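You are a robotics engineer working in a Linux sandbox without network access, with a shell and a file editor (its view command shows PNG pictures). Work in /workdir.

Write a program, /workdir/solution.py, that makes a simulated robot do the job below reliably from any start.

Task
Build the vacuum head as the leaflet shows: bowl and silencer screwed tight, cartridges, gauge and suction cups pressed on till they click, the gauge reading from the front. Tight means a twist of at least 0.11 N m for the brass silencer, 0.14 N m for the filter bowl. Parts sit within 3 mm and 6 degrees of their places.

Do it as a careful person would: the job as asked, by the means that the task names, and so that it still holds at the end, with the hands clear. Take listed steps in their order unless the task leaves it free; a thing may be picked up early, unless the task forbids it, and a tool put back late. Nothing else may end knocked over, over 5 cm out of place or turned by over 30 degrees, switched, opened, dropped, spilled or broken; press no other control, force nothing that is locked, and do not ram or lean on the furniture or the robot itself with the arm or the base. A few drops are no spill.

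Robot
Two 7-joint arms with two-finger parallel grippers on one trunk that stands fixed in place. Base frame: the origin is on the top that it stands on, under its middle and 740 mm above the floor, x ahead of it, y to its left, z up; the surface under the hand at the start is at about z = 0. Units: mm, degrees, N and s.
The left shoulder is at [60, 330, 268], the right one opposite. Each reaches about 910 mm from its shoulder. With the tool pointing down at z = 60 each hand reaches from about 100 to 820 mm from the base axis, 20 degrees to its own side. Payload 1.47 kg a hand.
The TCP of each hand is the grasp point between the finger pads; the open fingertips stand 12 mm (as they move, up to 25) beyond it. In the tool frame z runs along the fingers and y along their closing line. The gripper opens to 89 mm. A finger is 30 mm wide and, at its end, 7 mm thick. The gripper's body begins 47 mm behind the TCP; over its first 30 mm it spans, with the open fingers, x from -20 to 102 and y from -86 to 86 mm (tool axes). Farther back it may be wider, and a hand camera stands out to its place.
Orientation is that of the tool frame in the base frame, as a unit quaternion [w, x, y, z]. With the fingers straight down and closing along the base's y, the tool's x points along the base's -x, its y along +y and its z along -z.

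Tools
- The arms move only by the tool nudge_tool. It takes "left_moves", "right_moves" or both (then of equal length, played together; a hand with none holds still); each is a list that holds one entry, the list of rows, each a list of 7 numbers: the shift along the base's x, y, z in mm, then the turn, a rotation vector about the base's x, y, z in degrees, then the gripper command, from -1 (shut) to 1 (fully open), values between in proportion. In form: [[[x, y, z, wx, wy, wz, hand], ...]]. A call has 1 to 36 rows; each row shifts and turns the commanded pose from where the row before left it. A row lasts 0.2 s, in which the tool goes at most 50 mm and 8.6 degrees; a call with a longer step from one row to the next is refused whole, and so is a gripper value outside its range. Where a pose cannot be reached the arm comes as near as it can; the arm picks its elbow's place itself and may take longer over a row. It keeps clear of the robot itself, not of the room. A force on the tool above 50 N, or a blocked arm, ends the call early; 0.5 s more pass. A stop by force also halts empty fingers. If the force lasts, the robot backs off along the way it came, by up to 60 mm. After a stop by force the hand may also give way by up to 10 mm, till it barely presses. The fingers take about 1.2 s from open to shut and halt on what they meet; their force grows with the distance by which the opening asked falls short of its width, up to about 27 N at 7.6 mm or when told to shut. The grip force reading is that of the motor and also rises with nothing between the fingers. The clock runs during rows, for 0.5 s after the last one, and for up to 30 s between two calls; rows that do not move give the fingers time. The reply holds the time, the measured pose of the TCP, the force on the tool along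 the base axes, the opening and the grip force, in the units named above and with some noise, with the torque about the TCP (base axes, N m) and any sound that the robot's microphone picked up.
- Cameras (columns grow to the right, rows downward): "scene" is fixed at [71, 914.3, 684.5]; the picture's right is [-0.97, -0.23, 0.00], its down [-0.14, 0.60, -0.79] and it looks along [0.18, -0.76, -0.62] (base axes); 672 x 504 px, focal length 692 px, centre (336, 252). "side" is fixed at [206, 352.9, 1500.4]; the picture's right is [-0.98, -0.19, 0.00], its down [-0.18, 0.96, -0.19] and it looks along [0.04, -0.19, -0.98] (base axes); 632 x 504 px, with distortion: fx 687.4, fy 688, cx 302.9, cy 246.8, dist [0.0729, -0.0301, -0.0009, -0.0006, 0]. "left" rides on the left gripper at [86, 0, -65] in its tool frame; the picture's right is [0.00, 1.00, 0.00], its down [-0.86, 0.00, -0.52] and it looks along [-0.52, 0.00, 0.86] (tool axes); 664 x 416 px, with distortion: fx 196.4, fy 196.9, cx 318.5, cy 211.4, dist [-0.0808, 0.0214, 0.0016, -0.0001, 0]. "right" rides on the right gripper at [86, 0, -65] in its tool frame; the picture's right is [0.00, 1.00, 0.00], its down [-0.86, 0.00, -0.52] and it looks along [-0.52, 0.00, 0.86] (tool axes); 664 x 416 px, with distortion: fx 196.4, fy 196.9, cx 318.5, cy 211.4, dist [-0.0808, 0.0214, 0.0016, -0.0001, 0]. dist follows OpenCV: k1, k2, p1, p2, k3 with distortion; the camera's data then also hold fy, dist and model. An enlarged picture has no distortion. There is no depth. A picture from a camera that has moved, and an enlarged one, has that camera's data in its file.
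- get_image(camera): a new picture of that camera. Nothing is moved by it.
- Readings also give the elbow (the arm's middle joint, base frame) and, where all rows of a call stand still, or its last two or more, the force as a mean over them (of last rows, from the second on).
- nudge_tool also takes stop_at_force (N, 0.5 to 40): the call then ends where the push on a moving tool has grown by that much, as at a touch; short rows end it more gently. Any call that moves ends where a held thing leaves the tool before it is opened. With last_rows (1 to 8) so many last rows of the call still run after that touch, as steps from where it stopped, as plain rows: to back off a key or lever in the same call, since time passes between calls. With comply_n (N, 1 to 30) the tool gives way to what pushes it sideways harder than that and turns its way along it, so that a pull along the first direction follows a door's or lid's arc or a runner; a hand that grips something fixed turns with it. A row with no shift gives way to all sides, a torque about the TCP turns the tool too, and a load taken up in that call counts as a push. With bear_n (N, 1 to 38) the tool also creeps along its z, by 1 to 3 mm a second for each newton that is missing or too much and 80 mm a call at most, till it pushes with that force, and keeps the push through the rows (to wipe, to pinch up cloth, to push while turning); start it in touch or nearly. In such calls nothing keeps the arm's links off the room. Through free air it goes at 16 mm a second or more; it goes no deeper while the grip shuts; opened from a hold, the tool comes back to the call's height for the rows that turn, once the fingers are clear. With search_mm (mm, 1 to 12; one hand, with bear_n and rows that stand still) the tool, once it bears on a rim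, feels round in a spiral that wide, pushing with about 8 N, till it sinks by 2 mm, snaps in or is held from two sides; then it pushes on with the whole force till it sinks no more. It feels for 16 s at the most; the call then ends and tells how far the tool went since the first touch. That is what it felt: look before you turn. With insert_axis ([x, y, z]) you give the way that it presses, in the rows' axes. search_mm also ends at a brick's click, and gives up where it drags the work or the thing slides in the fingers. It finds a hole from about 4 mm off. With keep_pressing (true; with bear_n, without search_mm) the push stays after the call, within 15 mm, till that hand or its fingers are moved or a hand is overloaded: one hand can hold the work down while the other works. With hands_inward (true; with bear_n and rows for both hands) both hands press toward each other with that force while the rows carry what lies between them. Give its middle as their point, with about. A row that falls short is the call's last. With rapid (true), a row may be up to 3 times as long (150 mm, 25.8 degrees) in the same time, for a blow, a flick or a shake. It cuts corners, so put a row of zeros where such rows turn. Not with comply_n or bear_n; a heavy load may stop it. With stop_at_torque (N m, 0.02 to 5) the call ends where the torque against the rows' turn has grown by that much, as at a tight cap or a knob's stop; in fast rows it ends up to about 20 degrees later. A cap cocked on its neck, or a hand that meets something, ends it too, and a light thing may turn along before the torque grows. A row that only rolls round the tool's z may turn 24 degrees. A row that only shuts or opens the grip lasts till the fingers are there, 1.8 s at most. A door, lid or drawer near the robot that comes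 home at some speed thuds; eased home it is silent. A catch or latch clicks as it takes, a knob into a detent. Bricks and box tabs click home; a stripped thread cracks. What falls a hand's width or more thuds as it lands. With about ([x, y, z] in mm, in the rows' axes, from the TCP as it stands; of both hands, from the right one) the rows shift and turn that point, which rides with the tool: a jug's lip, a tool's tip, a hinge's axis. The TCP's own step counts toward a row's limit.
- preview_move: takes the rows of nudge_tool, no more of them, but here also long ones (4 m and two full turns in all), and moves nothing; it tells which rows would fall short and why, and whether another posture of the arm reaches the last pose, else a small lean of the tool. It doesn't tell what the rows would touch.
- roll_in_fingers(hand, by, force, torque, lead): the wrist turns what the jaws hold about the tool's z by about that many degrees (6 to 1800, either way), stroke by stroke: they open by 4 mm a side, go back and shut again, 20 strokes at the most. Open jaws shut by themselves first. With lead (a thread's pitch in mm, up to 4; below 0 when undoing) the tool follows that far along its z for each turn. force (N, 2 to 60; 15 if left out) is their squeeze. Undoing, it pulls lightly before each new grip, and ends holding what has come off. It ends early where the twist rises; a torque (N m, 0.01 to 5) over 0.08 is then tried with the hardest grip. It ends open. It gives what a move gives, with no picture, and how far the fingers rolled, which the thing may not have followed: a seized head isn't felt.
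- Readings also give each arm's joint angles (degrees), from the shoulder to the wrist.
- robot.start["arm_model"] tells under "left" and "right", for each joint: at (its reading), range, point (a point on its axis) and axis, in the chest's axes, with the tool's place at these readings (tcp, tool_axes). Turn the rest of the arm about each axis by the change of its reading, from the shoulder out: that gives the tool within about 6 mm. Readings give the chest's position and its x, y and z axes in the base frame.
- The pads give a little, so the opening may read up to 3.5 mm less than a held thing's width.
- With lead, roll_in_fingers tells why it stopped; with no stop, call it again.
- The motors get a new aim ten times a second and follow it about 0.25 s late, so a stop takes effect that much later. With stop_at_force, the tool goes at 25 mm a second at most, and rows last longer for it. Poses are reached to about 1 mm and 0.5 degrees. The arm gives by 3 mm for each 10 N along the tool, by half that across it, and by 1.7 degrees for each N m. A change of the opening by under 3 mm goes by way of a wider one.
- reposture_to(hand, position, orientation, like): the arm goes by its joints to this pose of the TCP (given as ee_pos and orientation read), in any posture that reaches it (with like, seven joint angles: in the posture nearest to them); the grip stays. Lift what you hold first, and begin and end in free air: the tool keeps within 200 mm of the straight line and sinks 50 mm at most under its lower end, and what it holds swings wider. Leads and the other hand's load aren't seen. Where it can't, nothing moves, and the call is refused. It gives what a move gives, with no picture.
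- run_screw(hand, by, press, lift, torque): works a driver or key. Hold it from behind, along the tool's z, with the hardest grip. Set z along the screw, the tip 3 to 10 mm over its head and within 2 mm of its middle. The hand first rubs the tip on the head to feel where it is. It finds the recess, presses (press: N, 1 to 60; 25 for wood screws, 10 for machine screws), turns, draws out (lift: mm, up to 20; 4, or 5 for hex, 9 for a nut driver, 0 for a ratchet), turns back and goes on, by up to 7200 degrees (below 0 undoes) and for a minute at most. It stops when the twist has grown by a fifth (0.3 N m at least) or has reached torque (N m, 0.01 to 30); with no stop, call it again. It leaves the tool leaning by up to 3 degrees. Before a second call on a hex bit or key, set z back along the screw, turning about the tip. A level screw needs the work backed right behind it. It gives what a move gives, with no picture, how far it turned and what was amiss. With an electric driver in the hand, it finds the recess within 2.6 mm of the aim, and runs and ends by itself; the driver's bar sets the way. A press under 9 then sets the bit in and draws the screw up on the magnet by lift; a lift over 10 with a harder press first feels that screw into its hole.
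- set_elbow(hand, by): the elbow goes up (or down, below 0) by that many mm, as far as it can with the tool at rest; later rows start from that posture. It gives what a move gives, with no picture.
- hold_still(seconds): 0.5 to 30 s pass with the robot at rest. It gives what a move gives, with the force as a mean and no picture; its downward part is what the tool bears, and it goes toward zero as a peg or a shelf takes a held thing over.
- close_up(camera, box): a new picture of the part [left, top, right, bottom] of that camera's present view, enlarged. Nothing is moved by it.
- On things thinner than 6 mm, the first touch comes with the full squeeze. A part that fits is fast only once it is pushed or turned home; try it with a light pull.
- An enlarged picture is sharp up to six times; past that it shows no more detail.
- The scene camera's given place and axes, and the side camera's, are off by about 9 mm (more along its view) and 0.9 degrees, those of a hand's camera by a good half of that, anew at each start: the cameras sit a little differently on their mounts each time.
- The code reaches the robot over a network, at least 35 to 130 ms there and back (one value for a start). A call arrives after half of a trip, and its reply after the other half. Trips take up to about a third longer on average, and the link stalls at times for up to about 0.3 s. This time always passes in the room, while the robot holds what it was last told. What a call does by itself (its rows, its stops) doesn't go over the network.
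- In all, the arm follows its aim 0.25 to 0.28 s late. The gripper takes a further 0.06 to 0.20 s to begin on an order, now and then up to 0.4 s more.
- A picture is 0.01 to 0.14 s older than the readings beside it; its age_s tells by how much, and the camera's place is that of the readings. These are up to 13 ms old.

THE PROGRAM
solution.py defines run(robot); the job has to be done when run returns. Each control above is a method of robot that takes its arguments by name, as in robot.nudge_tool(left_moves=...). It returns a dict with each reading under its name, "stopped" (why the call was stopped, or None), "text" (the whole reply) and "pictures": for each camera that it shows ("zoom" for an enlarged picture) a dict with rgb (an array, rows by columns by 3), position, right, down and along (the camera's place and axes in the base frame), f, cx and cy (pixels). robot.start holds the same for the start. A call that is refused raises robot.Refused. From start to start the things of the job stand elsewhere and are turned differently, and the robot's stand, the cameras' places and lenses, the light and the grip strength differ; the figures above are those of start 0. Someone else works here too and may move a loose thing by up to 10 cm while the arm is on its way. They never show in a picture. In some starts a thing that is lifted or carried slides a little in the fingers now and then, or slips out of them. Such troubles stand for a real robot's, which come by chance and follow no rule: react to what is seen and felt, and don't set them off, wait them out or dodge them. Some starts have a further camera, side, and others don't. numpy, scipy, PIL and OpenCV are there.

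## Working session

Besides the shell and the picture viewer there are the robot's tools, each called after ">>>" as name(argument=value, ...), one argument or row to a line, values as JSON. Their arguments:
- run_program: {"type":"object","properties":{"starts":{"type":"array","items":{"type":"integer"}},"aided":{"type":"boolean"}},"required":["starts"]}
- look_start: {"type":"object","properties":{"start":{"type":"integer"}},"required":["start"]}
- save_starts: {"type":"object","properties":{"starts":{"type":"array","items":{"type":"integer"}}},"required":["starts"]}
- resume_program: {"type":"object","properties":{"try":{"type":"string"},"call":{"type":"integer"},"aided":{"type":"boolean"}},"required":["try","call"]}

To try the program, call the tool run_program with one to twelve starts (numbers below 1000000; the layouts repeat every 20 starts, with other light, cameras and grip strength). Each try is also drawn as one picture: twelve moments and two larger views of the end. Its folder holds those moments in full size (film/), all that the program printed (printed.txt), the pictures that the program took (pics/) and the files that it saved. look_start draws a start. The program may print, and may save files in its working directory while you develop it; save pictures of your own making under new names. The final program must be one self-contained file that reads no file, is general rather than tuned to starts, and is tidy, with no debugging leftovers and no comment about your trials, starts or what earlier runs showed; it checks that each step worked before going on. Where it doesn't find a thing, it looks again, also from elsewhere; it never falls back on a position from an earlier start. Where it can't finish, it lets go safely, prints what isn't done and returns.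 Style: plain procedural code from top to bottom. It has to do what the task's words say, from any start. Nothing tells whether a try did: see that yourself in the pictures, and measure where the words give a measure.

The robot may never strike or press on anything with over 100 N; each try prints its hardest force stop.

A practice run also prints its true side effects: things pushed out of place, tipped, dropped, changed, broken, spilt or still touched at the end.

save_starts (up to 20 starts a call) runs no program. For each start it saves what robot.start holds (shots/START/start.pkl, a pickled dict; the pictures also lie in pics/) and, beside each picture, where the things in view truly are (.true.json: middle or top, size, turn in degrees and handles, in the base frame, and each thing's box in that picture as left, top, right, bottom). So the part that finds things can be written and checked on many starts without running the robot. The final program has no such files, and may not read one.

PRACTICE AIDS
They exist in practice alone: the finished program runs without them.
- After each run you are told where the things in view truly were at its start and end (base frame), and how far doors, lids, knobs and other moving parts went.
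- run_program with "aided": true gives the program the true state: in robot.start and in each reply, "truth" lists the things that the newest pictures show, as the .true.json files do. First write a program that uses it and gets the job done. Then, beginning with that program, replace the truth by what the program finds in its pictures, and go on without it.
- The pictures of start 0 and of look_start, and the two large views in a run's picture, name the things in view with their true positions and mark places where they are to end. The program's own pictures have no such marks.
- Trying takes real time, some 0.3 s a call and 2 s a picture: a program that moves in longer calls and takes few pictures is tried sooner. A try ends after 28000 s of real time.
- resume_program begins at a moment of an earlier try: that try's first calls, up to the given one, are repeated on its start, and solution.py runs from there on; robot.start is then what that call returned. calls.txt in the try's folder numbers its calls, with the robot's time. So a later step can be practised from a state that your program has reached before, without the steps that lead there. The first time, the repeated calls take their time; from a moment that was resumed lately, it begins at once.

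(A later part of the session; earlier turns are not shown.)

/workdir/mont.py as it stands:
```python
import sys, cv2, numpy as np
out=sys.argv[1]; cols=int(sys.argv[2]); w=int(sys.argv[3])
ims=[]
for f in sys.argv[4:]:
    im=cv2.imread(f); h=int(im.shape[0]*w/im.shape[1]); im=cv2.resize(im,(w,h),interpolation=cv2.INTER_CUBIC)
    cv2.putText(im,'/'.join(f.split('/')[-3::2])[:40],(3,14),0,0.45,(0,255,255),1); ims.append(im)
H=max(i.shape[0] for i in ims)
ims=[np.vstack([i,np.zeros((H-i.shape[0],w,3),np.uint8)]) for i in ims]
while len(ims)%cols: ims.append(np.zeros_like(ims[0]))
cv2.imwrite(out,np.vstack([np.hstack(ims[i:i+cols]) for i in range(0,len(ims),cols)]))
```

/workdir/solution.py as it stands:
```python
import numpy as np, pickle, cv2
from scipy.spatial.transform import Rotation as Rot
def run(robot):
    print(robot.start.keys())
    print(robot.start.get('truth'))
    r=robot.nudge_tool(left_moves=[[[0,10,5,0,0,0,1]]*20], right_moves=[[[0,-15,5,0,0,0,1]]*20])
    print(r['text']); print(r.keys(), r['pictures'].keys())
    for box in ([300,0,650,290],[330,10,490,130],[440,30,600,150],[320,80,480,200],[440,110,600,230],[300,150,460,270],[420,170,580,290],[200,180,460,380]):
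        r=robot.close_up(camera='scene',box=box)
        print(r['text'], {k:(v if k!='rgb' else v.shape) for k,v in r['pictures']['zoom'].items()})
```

View /tmp/a.png

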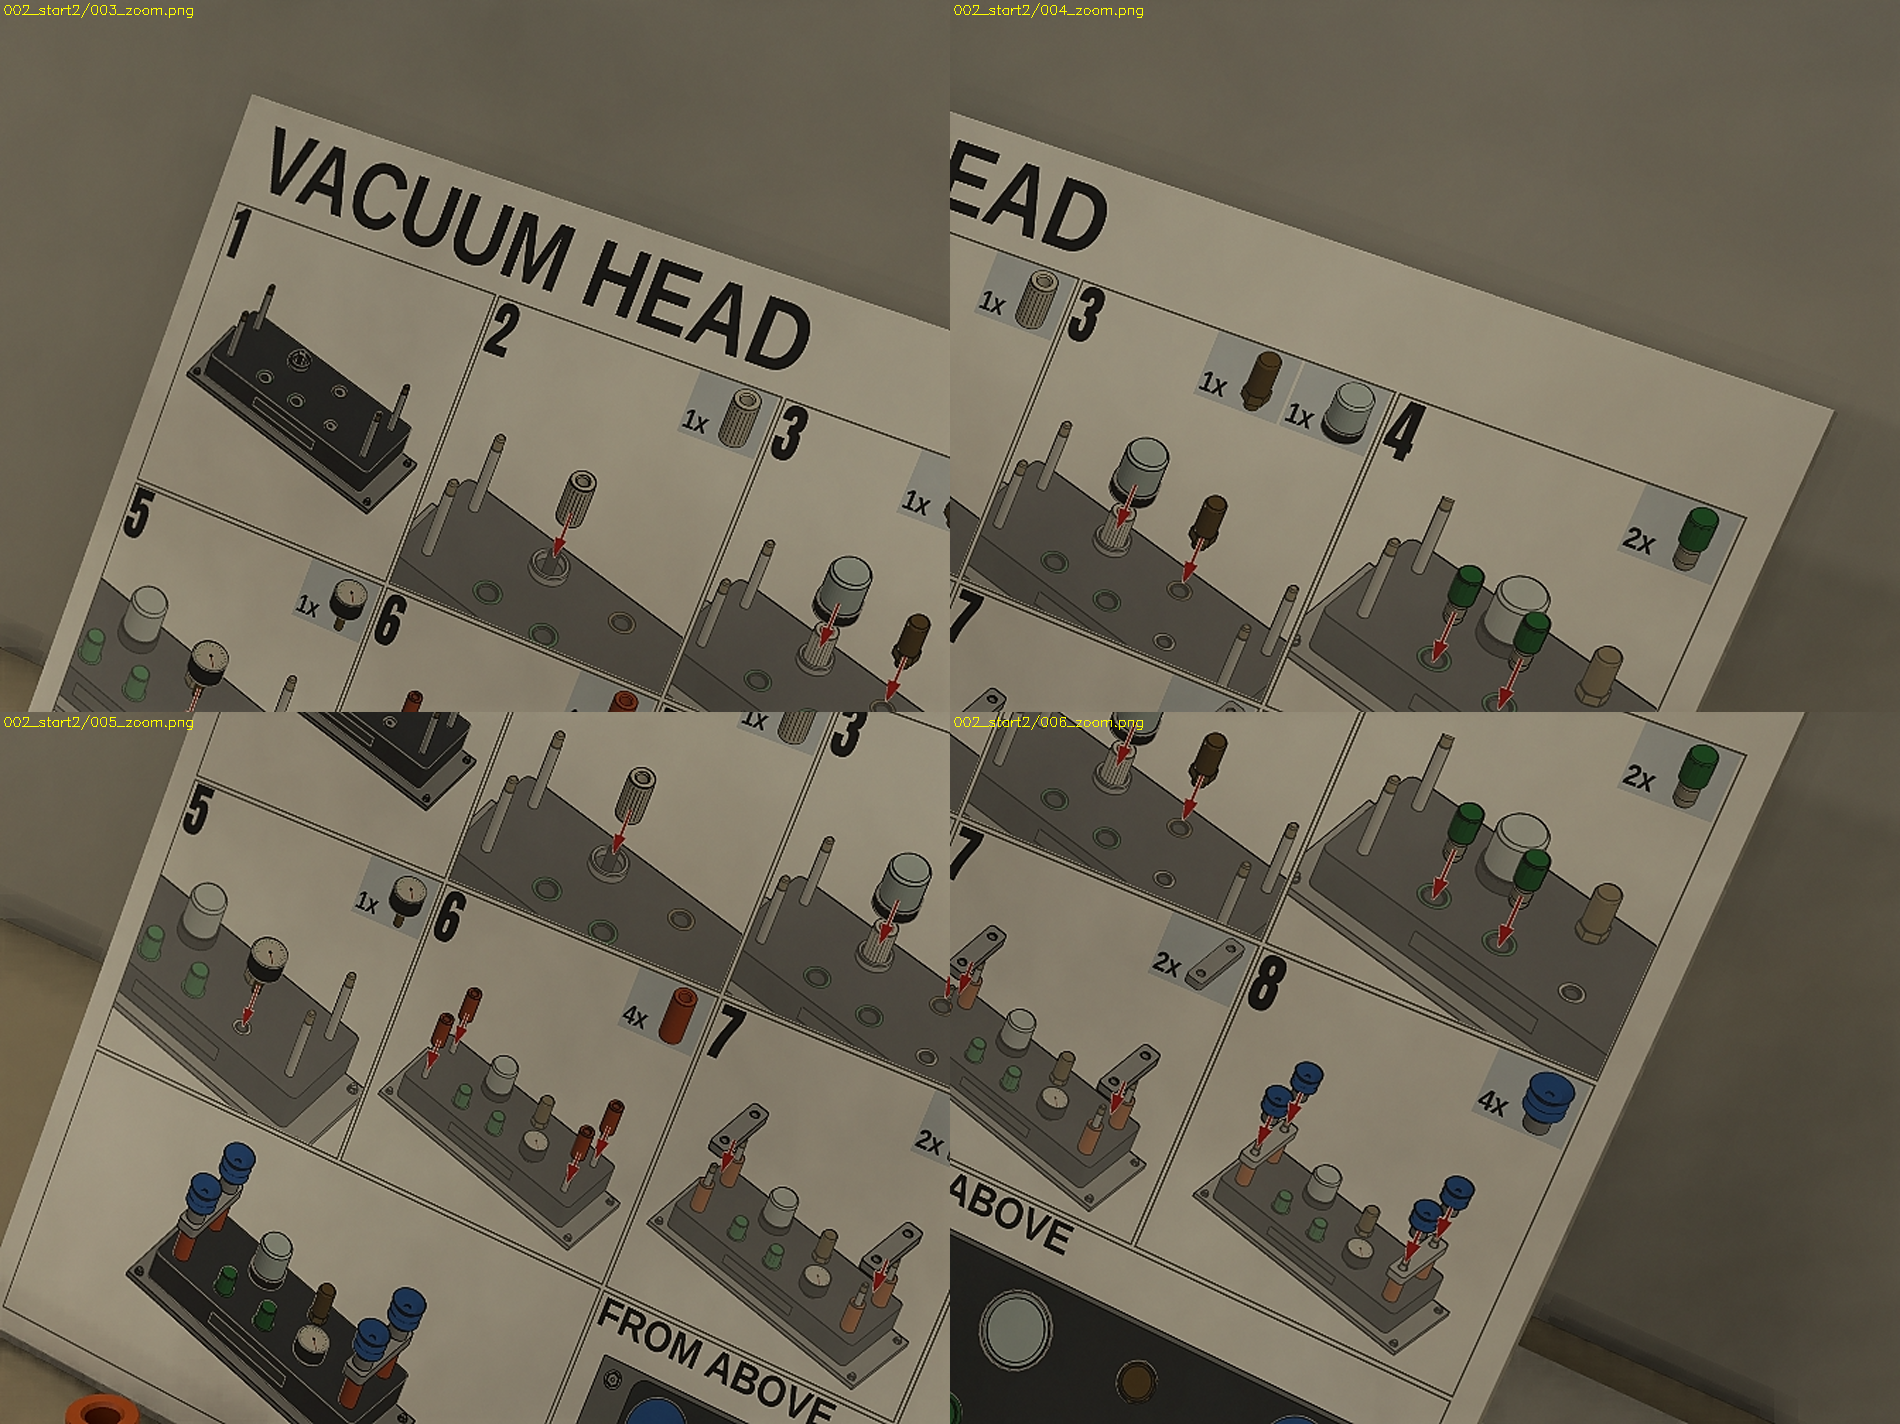

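View /tmp/b.png

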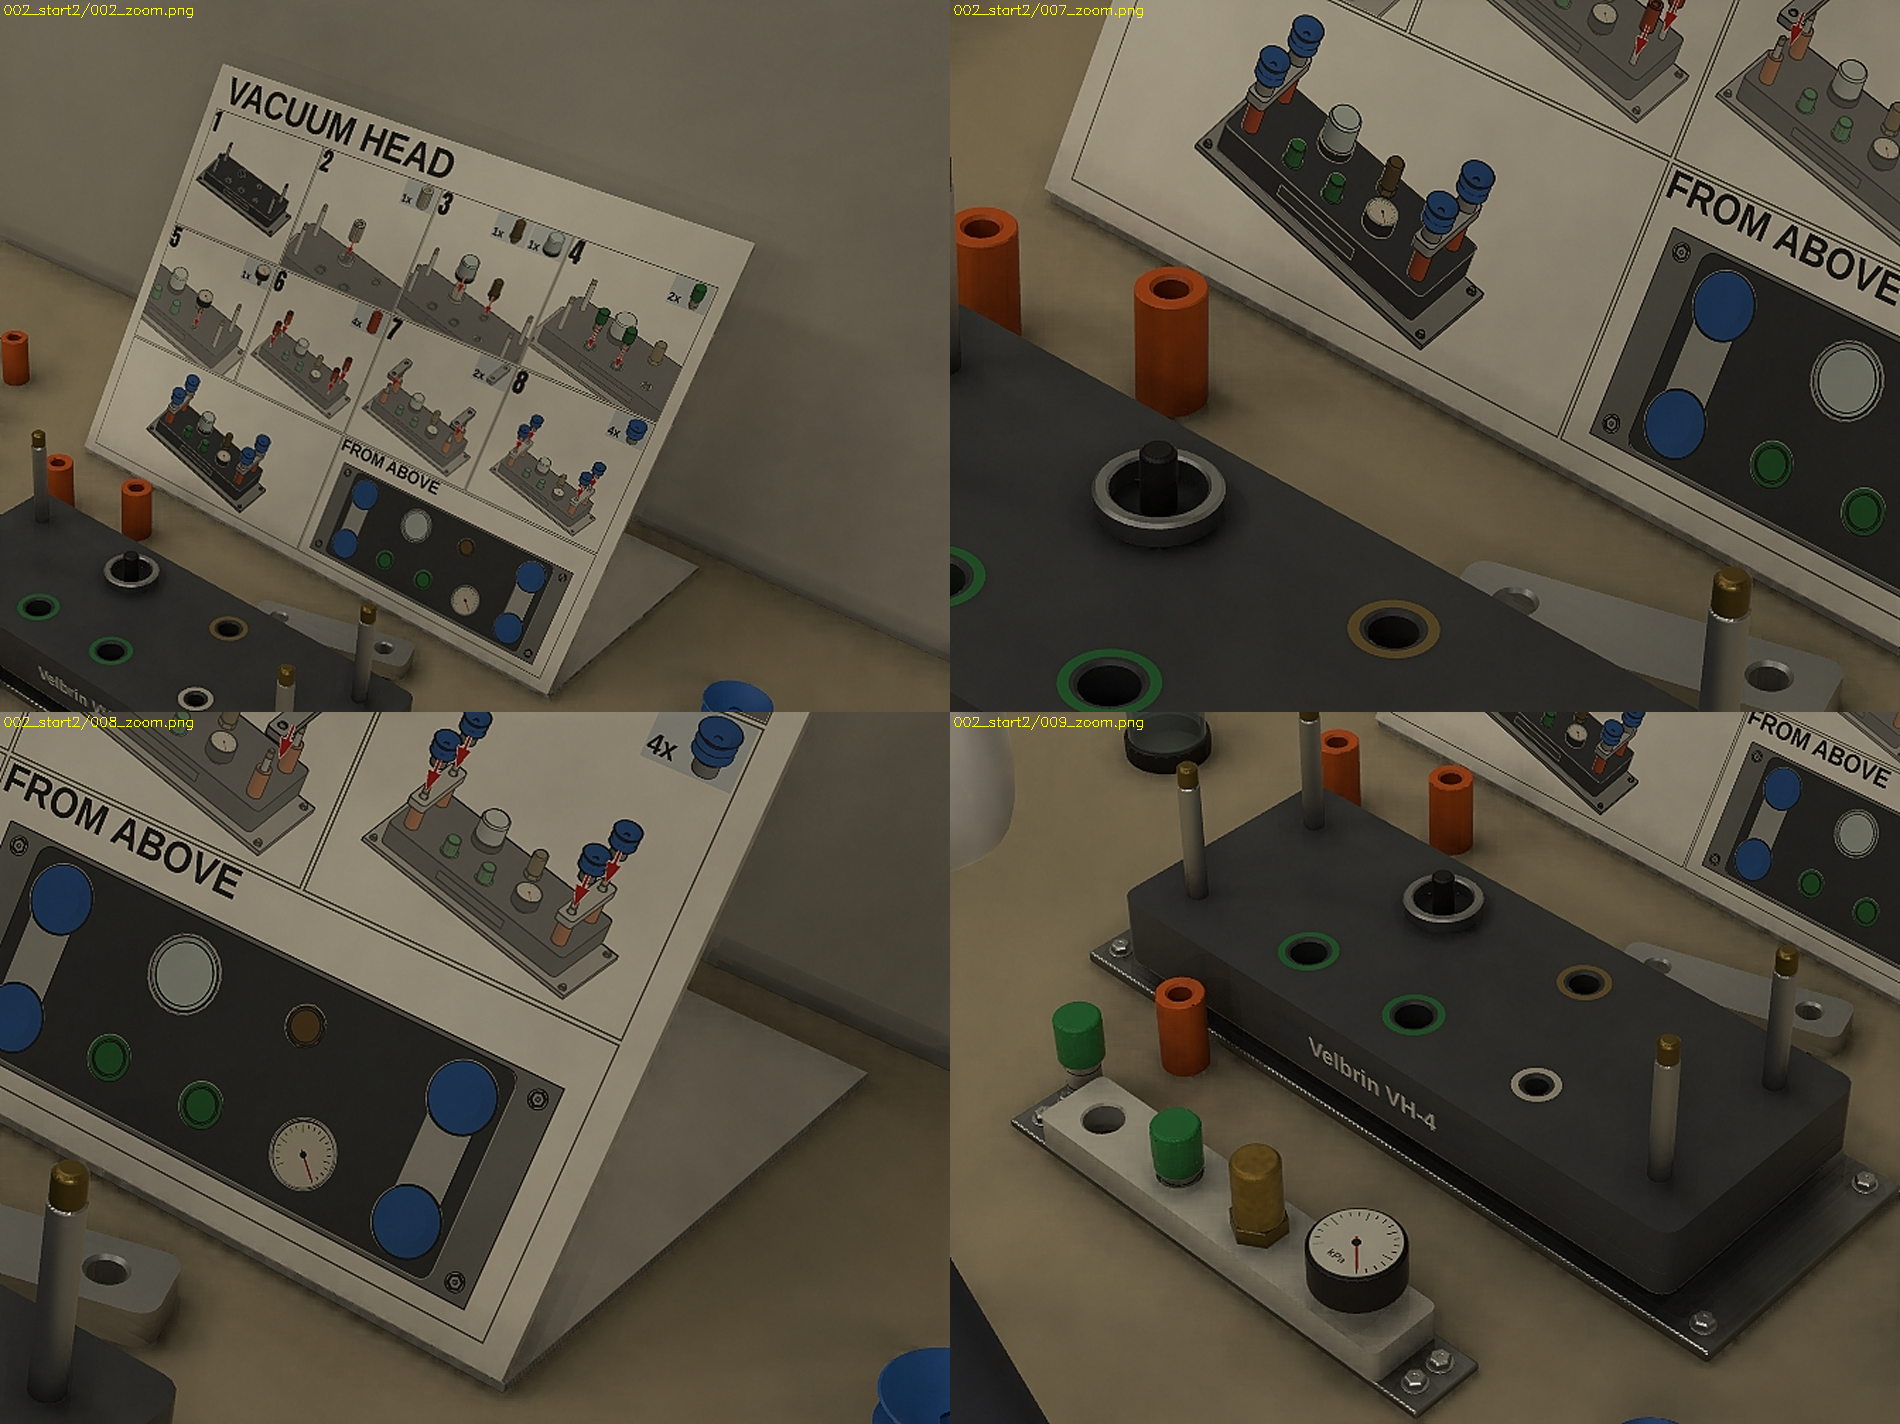

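```bash
cd /workdir
cat > xlib.py <<'E'
import numpy as np, pickle, cv2, time
from scipy.spatial.transform import Rotation as Rot
class S: pass
def init(robot):
    S.robot=robot; S.r=robot.start; S.grip={'left':1.0,'right':1.0}; S.log=[]
def pose(h):
    q=S.r[h+'_orientation']; return np.array(S.r[h+'_ee_pos']), Rot.from_quat([q[1],q[2],q[3],q[0]]).as_matrix()
def down(yaw):
    c,s=np.cos(np.radians(yaw)),np.sin(np.radians(yaw))
    return np.array([[c,s,0],[s,-c,0],[0,0,-1.]])
def yaw_of(R): return np.degrees(np.arctan2(R[1,0],R[0,0]))
def nudge(h,rows,**k):
    S.r=S.robot.nudge_tool(**{h+'_moves':[[list(map(float,r)) for r in rows]]},**k); S.grip[h]=rows[-1][6]
    return S.r
def show(h,tag=''):
    r=S.r; p,R=pose(h)
    print(tag,h,'t',r['clock'],'p',p,'yaw %.1f'%yaw_of(R),'z',R[:,2].round(3),'F',r[h+'_contact_force'],'T',r[h+'_wrist_torque'],'gap',r[h+'_finger_gap'],r[h+'_gripper_force'],'J',r[h+'_joint angles'],'stop',r['stopped'])
def go(h,p=None,R=None,g=None,step=30,turn=None,**k):
    p0,R0=pose(h)
    d=np.zeros(3) if p is None else np.array(p,float)-p0
    w=np.zeros(3) if R is None else Rot.from_matrix(R@R0.T).as_rotvec(degrees=True)
    if turn is not None: w=np.array([0,0,turn],float)
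    n=int(max(1,np.ceil(np.linalg.norm(d)/step),np.ceil(np.linalg.norm(w)/8)))
    rows=[list(d/n)+list(w/n)+[S.grip[h] if g is None else g]]*n
    while rows:
        nudge(h,rows[:36],**k); rows=rows[36:]
    return S.r
def proj(c,P):
    d=np.array(P,float)-c['position']; z=d@c['along']; x=d@c['right']/z; y=d@c['down']/z
    if 'dist' in c:
        k1,k2,p1,p2,k3=c['dist']; r2=x*x+y*y; g=1+k1*r2+k2*r2*r2+k3*r2**3
        x,y=x*g+2*p1*x*y+p2*(r2+2*x*x), y*g+p1*(r2+2*y*y)+2*p2*x*y
    return np.array([c['f']*x+c['cx'],c.get('fy',c['f'])*y+c['cy']])
def cam_now(h):
    c=dict(S.robot.start['pictures'][h]) if h in S.robot.start['pictures'] else dict(S.cam[h])
    p,R=pose(h); c.update(position=p+R@[86,0,-65],right=R@[0,1,0],down=R@[-.855,0,-.519],along=R@[-.519,0,.855]); return c
def zoom(h,P,k,tag=''):
    c=cam_now(h) if h in('left','right') else S.robot.start['pictures'][h]
    u,v=proj(c,P); H,W=c['rgb'].shape[:2]; w,hh=W/k/2,H/k/2
    u=np.clip(u,w,W-w); v=np.clip(v,hh,H-hh)
    r=S.robot.close_up(camera=h,box=[float(u-w),float(v-hh),float(u+w),float(v+hh)])
    z=r['pictures']['zoom']; S.log.append(dict(tag=tag,hand=h,pic=z,read={k:v for k,v in S.r.items() if k!='pictures'})); return z
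def image(h,tag=''):
    r=S.robot.get_image(camera=h); z=r['pictures'][h]
    S.log.append(dict(tag=tag,hand=h,pic=z,read={k:v for k,v in S.r.items() if k!='pictures'})); return z
def save(name): pickle.dump(S.log,open(name,'wb'))
E
cat > /tmp/body.py <<'E'
def run(robot):
    init(robot)
    t0=time.time()
    go('right',[300,-400,350]); show('right')
    B=np.array([360,50,45.])
    for i,(yaw,off,z) in enumerate([(180,[0,0],200),(180,[40,0],150),(135+90,[0,0],200),(270,[0,0],200),(270,[0,60],160),(315,[0,0],200),(360,[-40,0],200),(420,[-20,0],200)]):
        tgt=np.array([B[0]+off[0],B[1]+off[1],z])
        go('left',tgt,down(yaw)); show('left',str(tgt))
        go('left',tgt,down(yaw)); show('left','  again')
        if i==0: print(S.r['text'])
        image('left',f'v{i}')
        zoom('left',B,2.2,f'v{i}')
    r=robot.get_image(camera='left'); print(r.keys(), r['text'])
    r=robot.close_up(camera='left',box=[0,0,664,416]); print(r.keys(), r['text'],{k:(v if k!='rgb' else v.shape) for k,v in r['pictures']['zoom'].items()})
    r=robot.close_up(camera='left',box=[300,100,400,300]); print(r['text'],{k:(v if k!='rgb' else v.shape) for k,v in r['pictures']['zoom'].items()})
    r=robot.close_up(camera='left',box=[300,100,320,120]); print(r['text'],{k:(v if k!='rgb' else v.shape) for k,v in r['pictures']['zoom'].items()})
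    r=robot.preview_move(left_moves=[[[-200,150,-100,0,0,0,1],[0,0,-50,0,0,90,1],[900,0,0,0,0,0,1]]]); print({k:v for k,v in r.items()})
    save('log.pkl'); print(time.time()-t0)
E
cat xlib.py /tmp/body.py > solution.py
```

```text
(no output)
```

>>> run_program(
  starts=[0],
  aided=true,
)

```text
start 0: the program ran to its end; ended at 23 s after 38 calls; force stops 0; side effects: none; picture: runs/003_start0/film.png
truly, at the start (base frame, mm): filter element middle [210.0, 363.0, 18.0], turned 31.0 degrees; orange buffer sleeve middle [120.0, 239.0, 20.0], turned -164.0 degrees; orange buffer sleeve middle [345.0, 479.0, 20.0], turned -87.0 degrees; orange buffer sleeve middle [400.0, 305.0, 20.0], turned -50.0 degrees; orange buffer sleeve middle [515.0, 383.0, 20.0], turned -85.0 degrees; tie bar middle [214.0, 236.0, 6.0], turned -127.0 degrees; tie bar middle [173.0, -147.0, 6.0], turned 153.0 degrees; ejector cartridge middle [223.0, 128.0, 26.0], turned -90.0 degrees; ejector cartridge middle [223.0, 80.0, 26.0], turned -90.0 degrees; brass silencer middle [223.0, 32.0, 34.0], turned -90.0 degrees; vacuum gauge middle [223.0, -24.0, 27.0], turned -90.0 degrees; filter bowl middle [467.0, 285.0, 22.0], turned 103.0 degrees; blue suction cup middle [275.0, -190.0, 21.0], turned -88.0 degrees; blue suction cup middle [388.0, -215.0, 21.0], turned -104.0 degrees; blue suction cup middle [470.0, -187.0, 21.0], turned 101.0 degrees; blue suction cup middle [563.0, -272.0, 21.0], turned -41.0 degrees
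truly, at the end (base frame, mm): filter element middle [210.0, 363.0, 18.0], turned 31.0 degrees; orange buffer sleeve middle [120.0, 239.0, 20.0], turned -164.0 degrees; orange buffer sleeve middle [345.0, 479.0, 20.0], turned -87.0 degrees; orange buffer sleeve middle [400.0, 305.0, 20.0], turned -50.0 degrees; orange buffer sleeve middle [515.0, 383.0, 20.0], turned -85.0 degrees; tie bar middle [214.0, 236.0, 6.0], turned -127.0 degrees; tie bar middle [173.0, -147.0, 6.0], turned 153.0 degrees; ejector cartridge middle [223.0, 128.0, 26.0], turned -90.0 degrees; ejector cartridge middle [223.0, 80.0, 26.0], turned -90.0 degrees; brass silencer middle [223.0, 32.0, 34.0], turned -90.0 degrees; vacuum gauge middle [223.0, -24.0, 27.0], turned -90.0 degrees; filter bowl middle [467.0, 285.0, 22.0], turned 103.0 degrees; blue suction cup middle [275.0, -190.0, 21.0], turned -88.0 degrees; blue suction cup middle [388.0, -215.0, 21.0], turned -104.0 degrees; blue suction cup middle [470.0, -187.0, 21.0], turned 101.0 degrees; blue suction cup middle [563.0, -272.0, 21.0], turned -41.0 degrees
 here)', 'left hand would fall short': 'row 2, 3 (row 2: joint 4, 7 at its end (1 is at the shoulder); short by 43.0 mm and 79.0 degrees; no clear posture reaches the last pose from here)', 'truth': [{'name': 'filter element', 'centre': [210.0, 363.0, 18.0], 'size': [24.0, 24.0, 36.0], 'yaw': 31.0, 'tilt': 0, 'foot_top_z': [0.0, 36.0]}, {'name': 'orange buffer sleeve', 'centre': [120.0, 239.0, 20.0], 'size': [22.0, 22.0, 40.0], 'yaw': -164.0, 'tilt': 0, 'foot_top_z': [0.0, 40.0]}, {'name': 'orange buffer sleeve', 'centre': [345.0, 479.0, 20.0], 'size': [22.0, 22.0, 40.0], 'yaw': -87.0, 'tilt': 0, 'foot_top_z': [0.0, 40.0]}, {'name': 'orange buffer sleeve', 'centre': [400.0, 305.0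, 20.0], 'size': [22.0, 22.0, 40.0], 'yaw': -50.0, 'tilt': 0, 'foot_top_z': [0.0, 40.0]}, {'name': 'orange buffer sleeve', 'centre': [515.0, 383.0, 20.0], 'size': [22.0, 22.0, 40.0], 'yaw': -85.0, 'tilt': 0, 'foot_top_z': [0.0, 40.0]}, {'name': 'tie bar', 'centre': [214.0, 236.0, 6.0], 'size': [28.0, 110.0, 12.0], 'yaw': -127.0, 'tilt': 0, 'foot_top_z': [0.0, 12.0]}, {'name': 'tie bar', 'centre': [173.0, -147.0, 6.0], 'size': [28.0, 110.0, 12.0], 'yaw': 153.0, 'tilt': 0, 'foot_top_z': [0.0, 12.0]}, {'name': 'ejector cartridge', 'centre': [223.0, 128.0, 26.0], 'size': [21.0, 21.0, 43.0], 'yaw': -90.0, 'tilt': 0, 'foot_top_z': [4.0, 47.0]}, {'name': 'ejector cartridge', 'centre': [223.0, 80.0, 26.0], 'size': [21.0, 21.0, 43.0], 'yaw': -90.0, 'tilt': 0, 'foot_top_z': [4.0, 47.0]}, {'name': 'brass silencer', 'centre': [223.0, 32.0, 34.0], 'size': [25.0, 22.0, 48.0], 'yaw': -90.0, 'tilt': 0, 'foot_top_z': [10.0, 58.0]}, {'name': 'vacuum gauge', 'centre': [223.0, -24.0, 27.0], 'size': [40.0, 40.0, 46.0], 'yaw': -90.0, 'tilt': 0, 'foot_top_z': [4.0, 50.0]}, {'name': 'filter bowl', 'centre': [467.0, 285.0, 22.0], 'size': [45.0, 45.0, 43.0], 'yaw': 103.0, 'tilt': 0, 'foot_top_z': [0.0, 43.0]}, {'name': 'blue suction cup', 'centre': [275.0, -190.0, 21.0], 'size': [41.0, 41.0, 42.0], 'yaw': -88.0, 'tilt': 0, 'foot_top_z': [0.0, 43.0]}, {'name': 'blue suction cup', 'centre': [388.0, -215.0, 21.0], 'size': [41.0, 41.0, 42.0], 'yaw': -104.0, 'tilt': 0, 'foot_top_z': [0.0, 43.0]}, {'name': 'blue suction cup', 'centre': [470.0, -187.0, 21.0], 'size': [41.0, 41.0, 42.0], 'yaw': 101.0, 'tilt': 0, 'foot_top_z': [0.0, 43.0]}, {'name': 'blue suction cup', 'centre': [563.0, -272.0, 21.0], 'size': [41.0, 41.0, 42.0], 'yaw': -41.0, 'tilt': 0, 'foot_top_z': [0.0, 43.0]}], 'pictures': {}}
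31.78618550300598
```

```bash
cd /workdir; R=runs/003_start0; ls $R; grep -v "'truth'" $R/printed.txt | cut -c1-330 | grep -v "^right_\|^left_\|^chest"; tail -2 $R/printed.txt | cut -c1-700; python3 mont.py /tmp/a.png 3 664 $(ls $R/pics/0*_zoom.png | head -9)
```

```text
calls.txt
film
film.png
log.pkl
pics
printed.txt
solution.py
 right t 2.6 p [ 299.3 -399.5  352. ] yaw 180.0 z [ 0.     0.004 -1.   ] F [-0.9, -0.7, -0.2] T [0.0, -0.01, 0.0] gap 88.8 0.1 J [42.6, -57.9, -30.6, 131.1, -25.9, 101.4, -160.4] stop None
[360.  50. 200.] left t 4.3 p [361.3  51.5 201. ] yaw -180.0 z [-0.002  0.002 -1.   ] F [-0.6, 0.2, 0.0] T [-0.02, 0.02, 0.02] gap 88.9 0.0 J [68.1, -10.3, -24.3, 131.7, -5.0, 58.0, -133.2] stop None
  again left t 5.1 p [359.5  48.9 200. ] yaw 180.0 z [ 0.  0. -1.] F [1.0, -0.3, -0.1] T [0.04, -0.01, -0.03] gap 88.9 0.1 J [68.2, -10.2, -24.0, 131.8, -4.9, 57.6, -132.9] stop None
clock: 5.1
left joints allow a turn about the tool's z of: [40.0, -310.0]
[400.  50. 150.] left t 6.3 p [401.1  50.5 148.4] yaw -180.0 z [-0.002  0.002 -1.   ] F [-0.8, -0.6, -0.2] T [0.0, 0.0, 0.02] gap 88.9 0.0 J [66.2, 0.7, -26.9, 130.2, 0.4, 49.3, -141.0] stop None
  again left t 7.1 p [399.   50.  150.3] yaw 180.0 z [ 0.  0. -1.] F [0.2, 0.2, -0.6] T [-0.03, 0.01, 0.02] gap 88.9 0.1 J [66.3, 0.1, -26.7, 130.5, 0.0, 49.5, -140.5] stop None
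[360.  50. 200.] left t 9.0 p [359.7  50.2 200.3] yaw -135.0 z [ 0.004  0.002 -1.   ] F [0.4, -0.1, -0.8] T [0.0, 0.01, 0.03] gap 88.9 0.0 J [64.2, -10.2, -20.3, 132.0, -4.4, 57.5, -88.4] stop None
  again left t 9.8 p [359.5  50.1 200.3] yaw -135.0 z [ 0.004 -0.    -1.   ] F [1.0, 1.0, 0.2] T [0.04, -0.01, 0.01] gap 88.9 0.1 J [64.2, -10.3, -20.3, 132.1, -4.4, 57.4, -88.4] stop None
[360.  50. 200.] left t 11.6 p [359.2  50.1 199.3] yaw -89.8 z [-0.001 -0.001 -1.   ] F [0.1, -0.5, 0.3] T [-0.02, -0.02, -0.04] gap 88.9 0.1 J [59.2, -9.9, -15.6, 132.2, -3.0, 57.4, -44.3] stop None
  again left t 12.4 p [360.6  49.4 199.1] yaw -90.0 z [-0.001 -0.001 -1.   ] F [-0.1, -0.6, 0.7] T [0.02, 0.01, 0.01] gap 88.9 0.1 J [59.2, -9.6, -15.7, 131.9, -2.9, 57.3, -44.6] stop None
[360. 110. 160.] left t 13.6 p [361.3 110.  161.6] yaw -90.0 z [-0.001 -0.004 -1.   ] F [-0.5, 0.4, -0.1] T [0.01, -0.02, 0.03] gap 88.9 0.1 J [59.3, -14.6, -22.8, 142.7, -7.0, 50.9, -48.4] stop None
  again left t 14.4 p [359.9 109.4 159.7] yaw -90.2 z [ 0.004  0.004 -1.   ] F [0.7, 0.8, 0.4] T [-0.02, 0.0, 0.01] gap 88.9 0.2 J [59.3, -14.6, -22.4, 143.0, -7.5, 50.8, -47.9] stop None
[360.  50. 200.] left t 16.2 p [358.6  48.9 200.4] yaw -44.9 z [ 0. -0. -1.] F [-0.1, 0.1, -0.3] T [-0.04, -0.08, 0.04] gap 88.9 0.0 J [56.8, -9.7, -13.0, 132.0, -2.6, 57.5, 0.5] stop None
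  again left t 17.0 p [360.6  51.5 199.2] yaw -45.0 z [ 0.001 -0.003 -1.   ] F [0.6, 1.1, 0.4] T [-0.02, 0.03, 0.03] gap 88.9 0.1 J [56.6, -9.8, -13.3, 132.2, -2.6, 57.3, -0.1] stop None
[320.  50. 200.] left t 18.8 p [318.5  50.5 199.9] yaw 0.1 z [-0.002 -0.    -1.   ] F [0.1, -0.1, 0.1] T [-0.03, -0.06, -0.01] gap 88.9 0.1 J [52.5, -15.2, -5.0, 137.4, -1.5, 57.8, 48.5] stop None
  again left t 19.6 p [321.   50.1 200. ] yaw 0.0 z [-0.002  0.002 -1.   ] F [0.5, 0.2, 0.1] T [0.02, 0.01, 0.0] gap 88.9 0.0 J [52.4, -14.7, -5.2, 137.0, -1.5, 57.8, 48.1] stop None
[340.  50. 200.] left t 21.8 p [339.9  50.2 199.6] yaw 59.7 z [ 0.002  0.001 -1.   ] F [0.2, 0.2, -0.5] T [0.0, 0.03, -0.02] gap 88.9 0.1 J [46.7, -12.2, -1.6, 134.8, -0.5, 57.4, 105.2] stop None
  again left t 22.6 p [340.   50.2 199.8] yaw 60.3 z [ 0.002  0.001 -1.   ] F [-1.1, -0.6, -0.7] T [-0.02, -0.01, 0.0] gap 88.9 0.0 J [46.6, -12.3, -1.5, 134.8, -0.5, 57.4, 105.6] stop None
2.01 times; it has an f, cx and cy of its own {'position': array([383. , 124.6, 265.3]), 'right': array([ 0.8679, -0.4966,  0.0046]), 'down': array([-0.4276, -0.7428,  0.5153]), 'along': array([-0.2525, -0.4492, -0.857 ]), 'f': 394.6, 'cx': 265.8, 'cy': 232.6, 'age_s': 0.031, 'rgb': (415, 664, 3)}
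13.63 times; it has an f, cx and cy of its own {'position': array([383. , 124.6, 265.3]), 'right': array([ 0.8679, -0.4966,  0.0045]), 'down': array([-0.4276, -0.7428,  0.5153]), 'along': array([-0.2525, -0.4492, -0.8571]), 'f': 2676.6, 'cx': 450.7, 'cy': 1619.7, 'age_s': 0.048, 'rgb': (415, 664, 3)}
31.78618550300598
{'stopped': None, 'text': 'left hand would fall short: row 2, 3 (row 2: joint 4, 7 at its end (1 is at the shoulder); short by 43.0 mm and 79.0 degrees; no clear posture reaches the last pose from here)', 'left hand would fall short': 'row 2, 3 (row 2: joint 4, 7 at its end (1 is at the shoulder); short by 43.0 mm and 79.0 degrees; no clear posture reaches the last pose from here)', 'truth': [{'name': 'filter element', 'centre': [210.0, 363.0, 18.0], 'size': [24.0, 24.0, 36.0], 'yaw': 31.0, 'tilt': 0, 'foot_top_z': [0.0, 36.0]}, {'name': 'orange buffer sleeve', 'centre': [120.0, 239.0, 20.0], 'size': [22.0, 22.0, 40.0], 'yaw': -164.0, 'tilt': 0, 'foot_top_z': [0.0, 40.0]}, {'name': 'orange b
31.78618550300598
```

View /tmp/a.png

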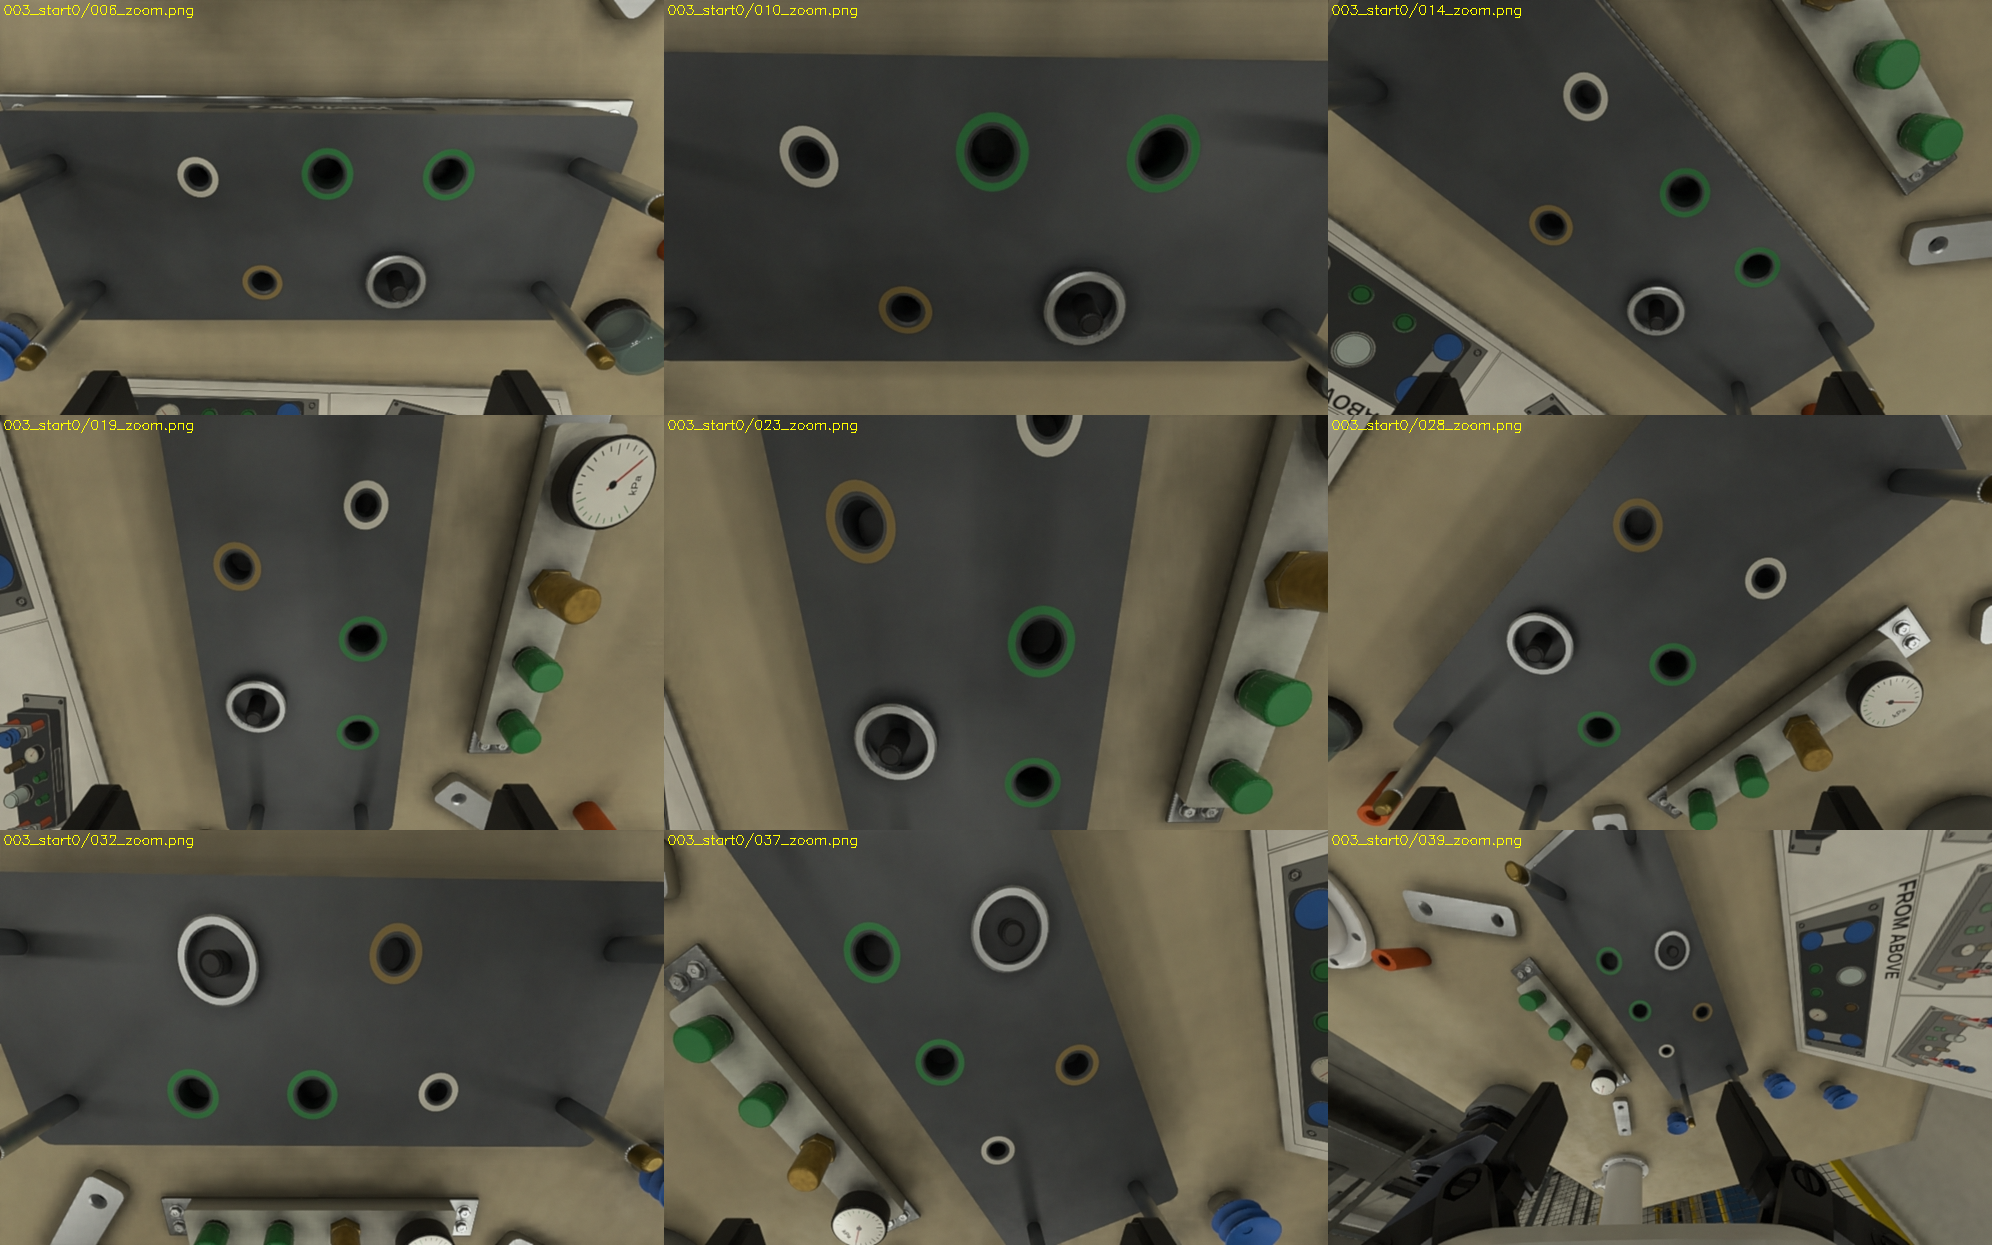

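```bash
cd /workdir; cat > geo.py <<'E'
import numpy as np, cv2, pickle
from scipy.spatial.transform import Rotation as Rot
from scipy.optimize import least_squares
from scipy.ndimage import map_coordinates, gaussian_filter1d
def axes(c): return np.stack([c['right'],c['down'],c['along']],1)
def corr(c,d):
    A=axes(c); U,_,V=np.linalg.svd(A); A=U@V
    A2=A@Rot.from_rotvec(d[3:6],degrees=True).as_matrix()
    o=dict(c); o.update(position=c['position']+A@d[:3],right=A2[:,0],down=A2[:,1],along=A2[:,2]); 
    if len(d)>6: o['f']=c['f']*(1+d[6]/100)
    return o
def proj(c,P):
    d=(np.asarray(P,float)-c['position'])@axes(c); x=d[...,0]/d[...,2]; y=d[...,1]/d[...,2]
    if 'dist' in c:
        k1,k2,p1,p2,k3=c['dist']; r2=x*x+y*y; g=1+k1*r2+k2*r2*r2+k3*r2**3
        x,y=x*g+2*p1*x*y+p2*(r2+2*x*x), y*g+p1*(r2+2*y*y)+2*p2*x*y
    return np.stack([c['f']*x+c['cx'],c.get('fy',c['f'])*y+c['cy']],-1)
def ray(c,uv):
    uv=np.asarray(uv,float); x=(uv[...,0]-c['cx'])/c['f']; y=(uv[...,1]-c['cy'])/c.get('fy',c['f'])
    if 'dist' in c:
        k1,k2,p1,p2,k3=c['dist']; x0,y0=x,y
        for _ in range(20):
            r2=x*x+y*y; g=1+k1*r2+k2*r2*r2+k3*r2**3
            x,y=(x0-2*p1*x*y-p2*(r2+2*x*x))/g,(y0-p1*(r2+2*y*y)-2*p2*x*y)/g
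    return np.stack([x,y,np.ones_like(x)],-1)@axes(c).T
def onplane(c,uv,z):
    d=ray(c,uv); return c['position']+d*((z-c['position'][2])/d[...,2])[...,None]
def ortho(c,x0,x1,y0,y1,z,res):
    X,Y=np.meshgrid(np.arange(x1,x0,-res),np.arange(y1,y0,-res),indexing='ij')
    uv=proj(c,np.stack([X,Y,np.full_like(X,z,dtype=float)],-1)).astype(np.float32)
    return cv2.remap(c['rgb'],uv[...,0],uv[...,1],cv2.INTER_LINEAR)
E
cat > /tmp/t.py <<'E'
import sys; sys.path.insert(0,'/workdir')
from geo import *
L=pickle.load(open('runs/003_start0/log.pkl','rb'))
Z=[l['pic'] for l in L if 'dist' not in l['pic']]
print({k:v for k,v in Z[0].items() if k!='rgb'})
pix={0:[(198,177),(327,173),(448,174),(262,282),(396,282)],3:[(366,90),(362,223),(357,317),(237,151),(256,291)],6:[(438,262),(312,264),(193,263),(396,123),(218,130)],5:[(438,163),(344,249),(271,314),(310,110),(212,229)]}
def res(p):
    P=p[6:].reshape(5,3)
    return np.concatenate([(proj(corr(Z[i],p[:6]),P)-pix[i]).ravel() for i in pix]+[p[:6]*.05])
p0=np.r_[np.zeros(6),onplane(Z[0],pix[0],45).ravel()]
s=least_squares(res,p0); print(s.x[:6].round(2)); print(s.x[6:].reshape(5,3).round(1), np.abs(s.fun).max())
d=s.x[:6]; P=s.x[6:].reshape(5,3)
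R=[13.,13,13,13,17]; R=np.array([10.5,13,13,12,17.])
for it in range(4):
    obs=[]
    for i,c in enumerate(Z):
        cc=corr(c,d); im=c['rgb'].astype(float)
        for k in range(5):
            th=np.linspace(0,2*np.pi,48,endpoint=False); rr=np.arange(-2,2.01,.1)+R[k]
            pts=P[k]+np.stack([np.cos(th)[:,None]*rr,np.sin(th)[:,None]*rr,0*th[:,None]*rr],-1)
            uv=proj(cc,pts)
            if uv.min()<1 or uv[...,0].max()>662 or uv[...,1].max()>413: continue
            v=map_coordinates(im[...,1 if k!=3 else 0],[uv[...,1],uv[...,0]],order=1)
            g=-gaussian_filter1d(v,2,axis=1,order=1); j=np.clip(g.argmax(1),1,len(rr)-2); a=np.arange(48)
            o=.5*(g[a,j-1]-g[a,j+1])/(g[a,j-1]-2*g[a,j]+g[a,j+1]-1e-9); r=rr[j]+.1*np.clip(o,-1,1)
            obs.append((i,k,proj(cc,P[k]+np.stack([np.cos(th)*r,np.sin(th)*r,0*r],-1))))
    def res(p):
        PP=p[7:22].reshape(5,3); RR=p[22:]
        C=[corr(c,p[:7]) for c in Z]
        return np.concatenate([np.linalg.norm(onplane(C[i],uv,PP[k,2])-PP[k],axis=1)-RR[k] for i,k,uv in obs]+[p[:7]*[.02,.02,.02,.2,.2,.2,0.01]])
    s=least_squares(res,np.r_[d[:6],0,P.ravel(),R],loss='soft_l1',f_scale=.15); d=s.x[:7]; P=s.x[7:22].reshape(5,3); R=s.x[22:]
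    print(d.round(3),R.round(2),np.std(s.fun).round(3)); 
print(P.round(2))
print([(i,k,round(float(np.std(s.fun[n*48:n*48+48])),2)) for n,(i,k,_) in enumerate(obs)])
pickle.dump(d,open('/tmp/d0.pkl','wb'))
F=[l['pic'] for l in L if 'dist' in l['pic']]
cv2.imwrite('/tmp/a.png',np.vstack([ortho(corr(Z[0],d),280,440,-130,230,P[0,2],.25),ortho(corr(Z[6],d),280,440,-130,230,P[0,2],.25)])[...,::-1])
E
python3 /tmp/t.py
```

```text
{'position': array([273.3,  48.2, 265.2]), 'right': array([-0.e+00,  1.e+00,  1.e-04]), 'down': array([ 0.8546, -0.    ,  0.5194]), 'along': array([ 5.194e-01,  1.000e-04, -8.546e-01]), 'f': 402.9, 'cx': 329.8, 'cy': 283.8, 'age_s': 0.024}
[ 2.2   6.03  2.23  0.81  1.14 -0.14]
[[338.8 -14.3  56.4]
 [336.8  53.2  54.9]
 [336.7 116.8  55.2]
 [402.3  14.4  56. ]
 [398.5  94.   61.7]] 0.6034144554536738
[  2.528  14.963 -15.744   0.616   1.079  -0.184   0.382] [10.56 13.51 13.51 11.99 17.52] 0.229
[  2.514  14.45  -14.904   0.62    1.08   -0.181   0.4  ] [10.56 13.51 13.51 12.   17.52] 0.23
[  2.517  14.515 -15.018   0.62    1.08   -0.182   0.404] [10.56 13.51 13.51 12.   17.54] 0.23
[  2.517  14.519 -15.025   0.62    1.08   -0.182   0.404] [10.56 13.51 13.51 12.   17.54] 0.23
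[[338.74 -14.54  73.68]
 [336.64  53.28  73.63]
 [336.53 117.13  73.57]
 [402.52  14.47  73.86]
 [398.37  94.    80.85]]
[(0, 0, 0.2), (0, 1, 0.15), (0, 2, 0.1), (0, 3, 0.16), (0, 4, 0.4), (1, 0, 0.03), (1, 1, 0.03), (1, 2, 0.05), (1, 3, 0.06), (1, 4, 0.34), (2, 0, 0.12), (2, 1, 0.17), (2, 2, 0.16), (2, 3, 0.17), (2, 4, 0.31), (3, 0, 0.1), (3, 1, 0.11), (3, 2, 0.21), (3, 3, 0.09), (3, 4, 0.49), (4, 1, 0.04), (4, 2, 0.07), (4, 3, 0.04), (4, 4, 0.41), (5, 0, 0.08), (5, 1, 0.11), (5, 2, 0.14), (5, 3, 0.09), (5, 4, 0.49), (6, 0, 0.06), (6, 1, 0.08), (6, 2, 0.11), (6, 3, 0.04), (6, 4, 0.32), (7, 0, 0.13), (7, 1, 0.08), (7, 2, 0.04), (7, 3, 0.08), (7, 4, 0.25)]
```

```bash
cd /workdir; cat > /tmp/body.py <<'E'
def run(robot):
    init(robot)
    go('right',[300,-400,350])
    B=np.array([365,50,55.])
    h='left'
    go(h,[360,50,200],down(270))
    def pp(tag):
        p,R=pose(h); print(tag,p,Rot.from_matrix(R@down(270).T).as_rotvec(degrees=True).round(2),S.r['clock'])
    pp('first')
    for i in range(2): S.r=robot.hold_still(seconds=0.5); pp('hold')
    for i in range(2): nudge(h,[[0,0,0,0,0,0,1]]); pp('zero')
    for d in (.3,.3,.3,.3,.6,.6,1,1,-1,-1,2,2,-4,5,-5): nudge(h,[[d,0,0,0,0,0,1]]); pp('x%+.1f'%d)
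    for d in (10,10,-10,-10): nudge(h,[[0,0,d/5,0,0,0,1]]*5); pp('z%+.1f'%d)
    for d in (10,-10): nudge(h,[[0,0,d/5,0,0,0,1]]*5+[[0,0,0,0,0,0,1]]*4); pp('z%+.1f wait'%d)
    for k in range(3):
        go(h,[400,100,250]); 
        for i in range(4): go(h,[360,50,200],down(270)); pp('corr')
    for i,(yaw,w,p) in enumerate([(270,[25,0,0],[360,0,220]),(270,[-25,0,0],[360,100,220]),(270,[0,25,0],[390,70,220]),(270,[0,-25,0],[320,70,220]),(270,[0,0,0],[360,70,220]),(270,[0,0,0],[360,70,330]),(360,[0,0,0],[340,50,220]),(180,[0,0,0],[380,50,220])]):
        if yaw==180: go(h,R=down(270))
        go(h,p,Rot.from_rotvec(w,degrees=True).as_matrix()@down(yaw)); S.r=robot.hold_still(seconds=0.5)
        zoom(h,B,2.2,f't{i}')
    go(h,[250,560,200],down(270)); 
    for g in (89,70,55,45,35,22,10,0):
        gg=g/89*2-1
        go(h,[250,560,40],g=gg); nudge(h,[[0,0,0,0,0,0,gg]]*6)
        nudge(h,[[0,0,-1,0,0,0,gg]]*36,stop_at_force=3); show(h,'touch %d'%g)
        if g==89: print(S.r['text'])
    go(h,[350,150,300],down(270),g=1); 
    go(h,R=down(180))
    show(h)
    Rr=Rot.from_rotvec([50,0,0],degrees=True).as_matrix()@down(90)
    go('right',[350,-200,350],down(90)); go('right',[350,-120,280],Rr); show('right')
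    for yaw in (180,270):
        go(h,R=down(yaw))
        for g in (89,45,22):
            gg=g/89*2-1; nudge(h,[[0,0,0,0,0,0,gg]]*7); zoom('right',[350,150,370],1.6,f'g{yaw}_{g}')
            if yaw==180: image('left',f'f{g}')
    save('log.pkl')
E
cat xlib.py /tmp/body.py > solution.py
```

```text
(no output)
```

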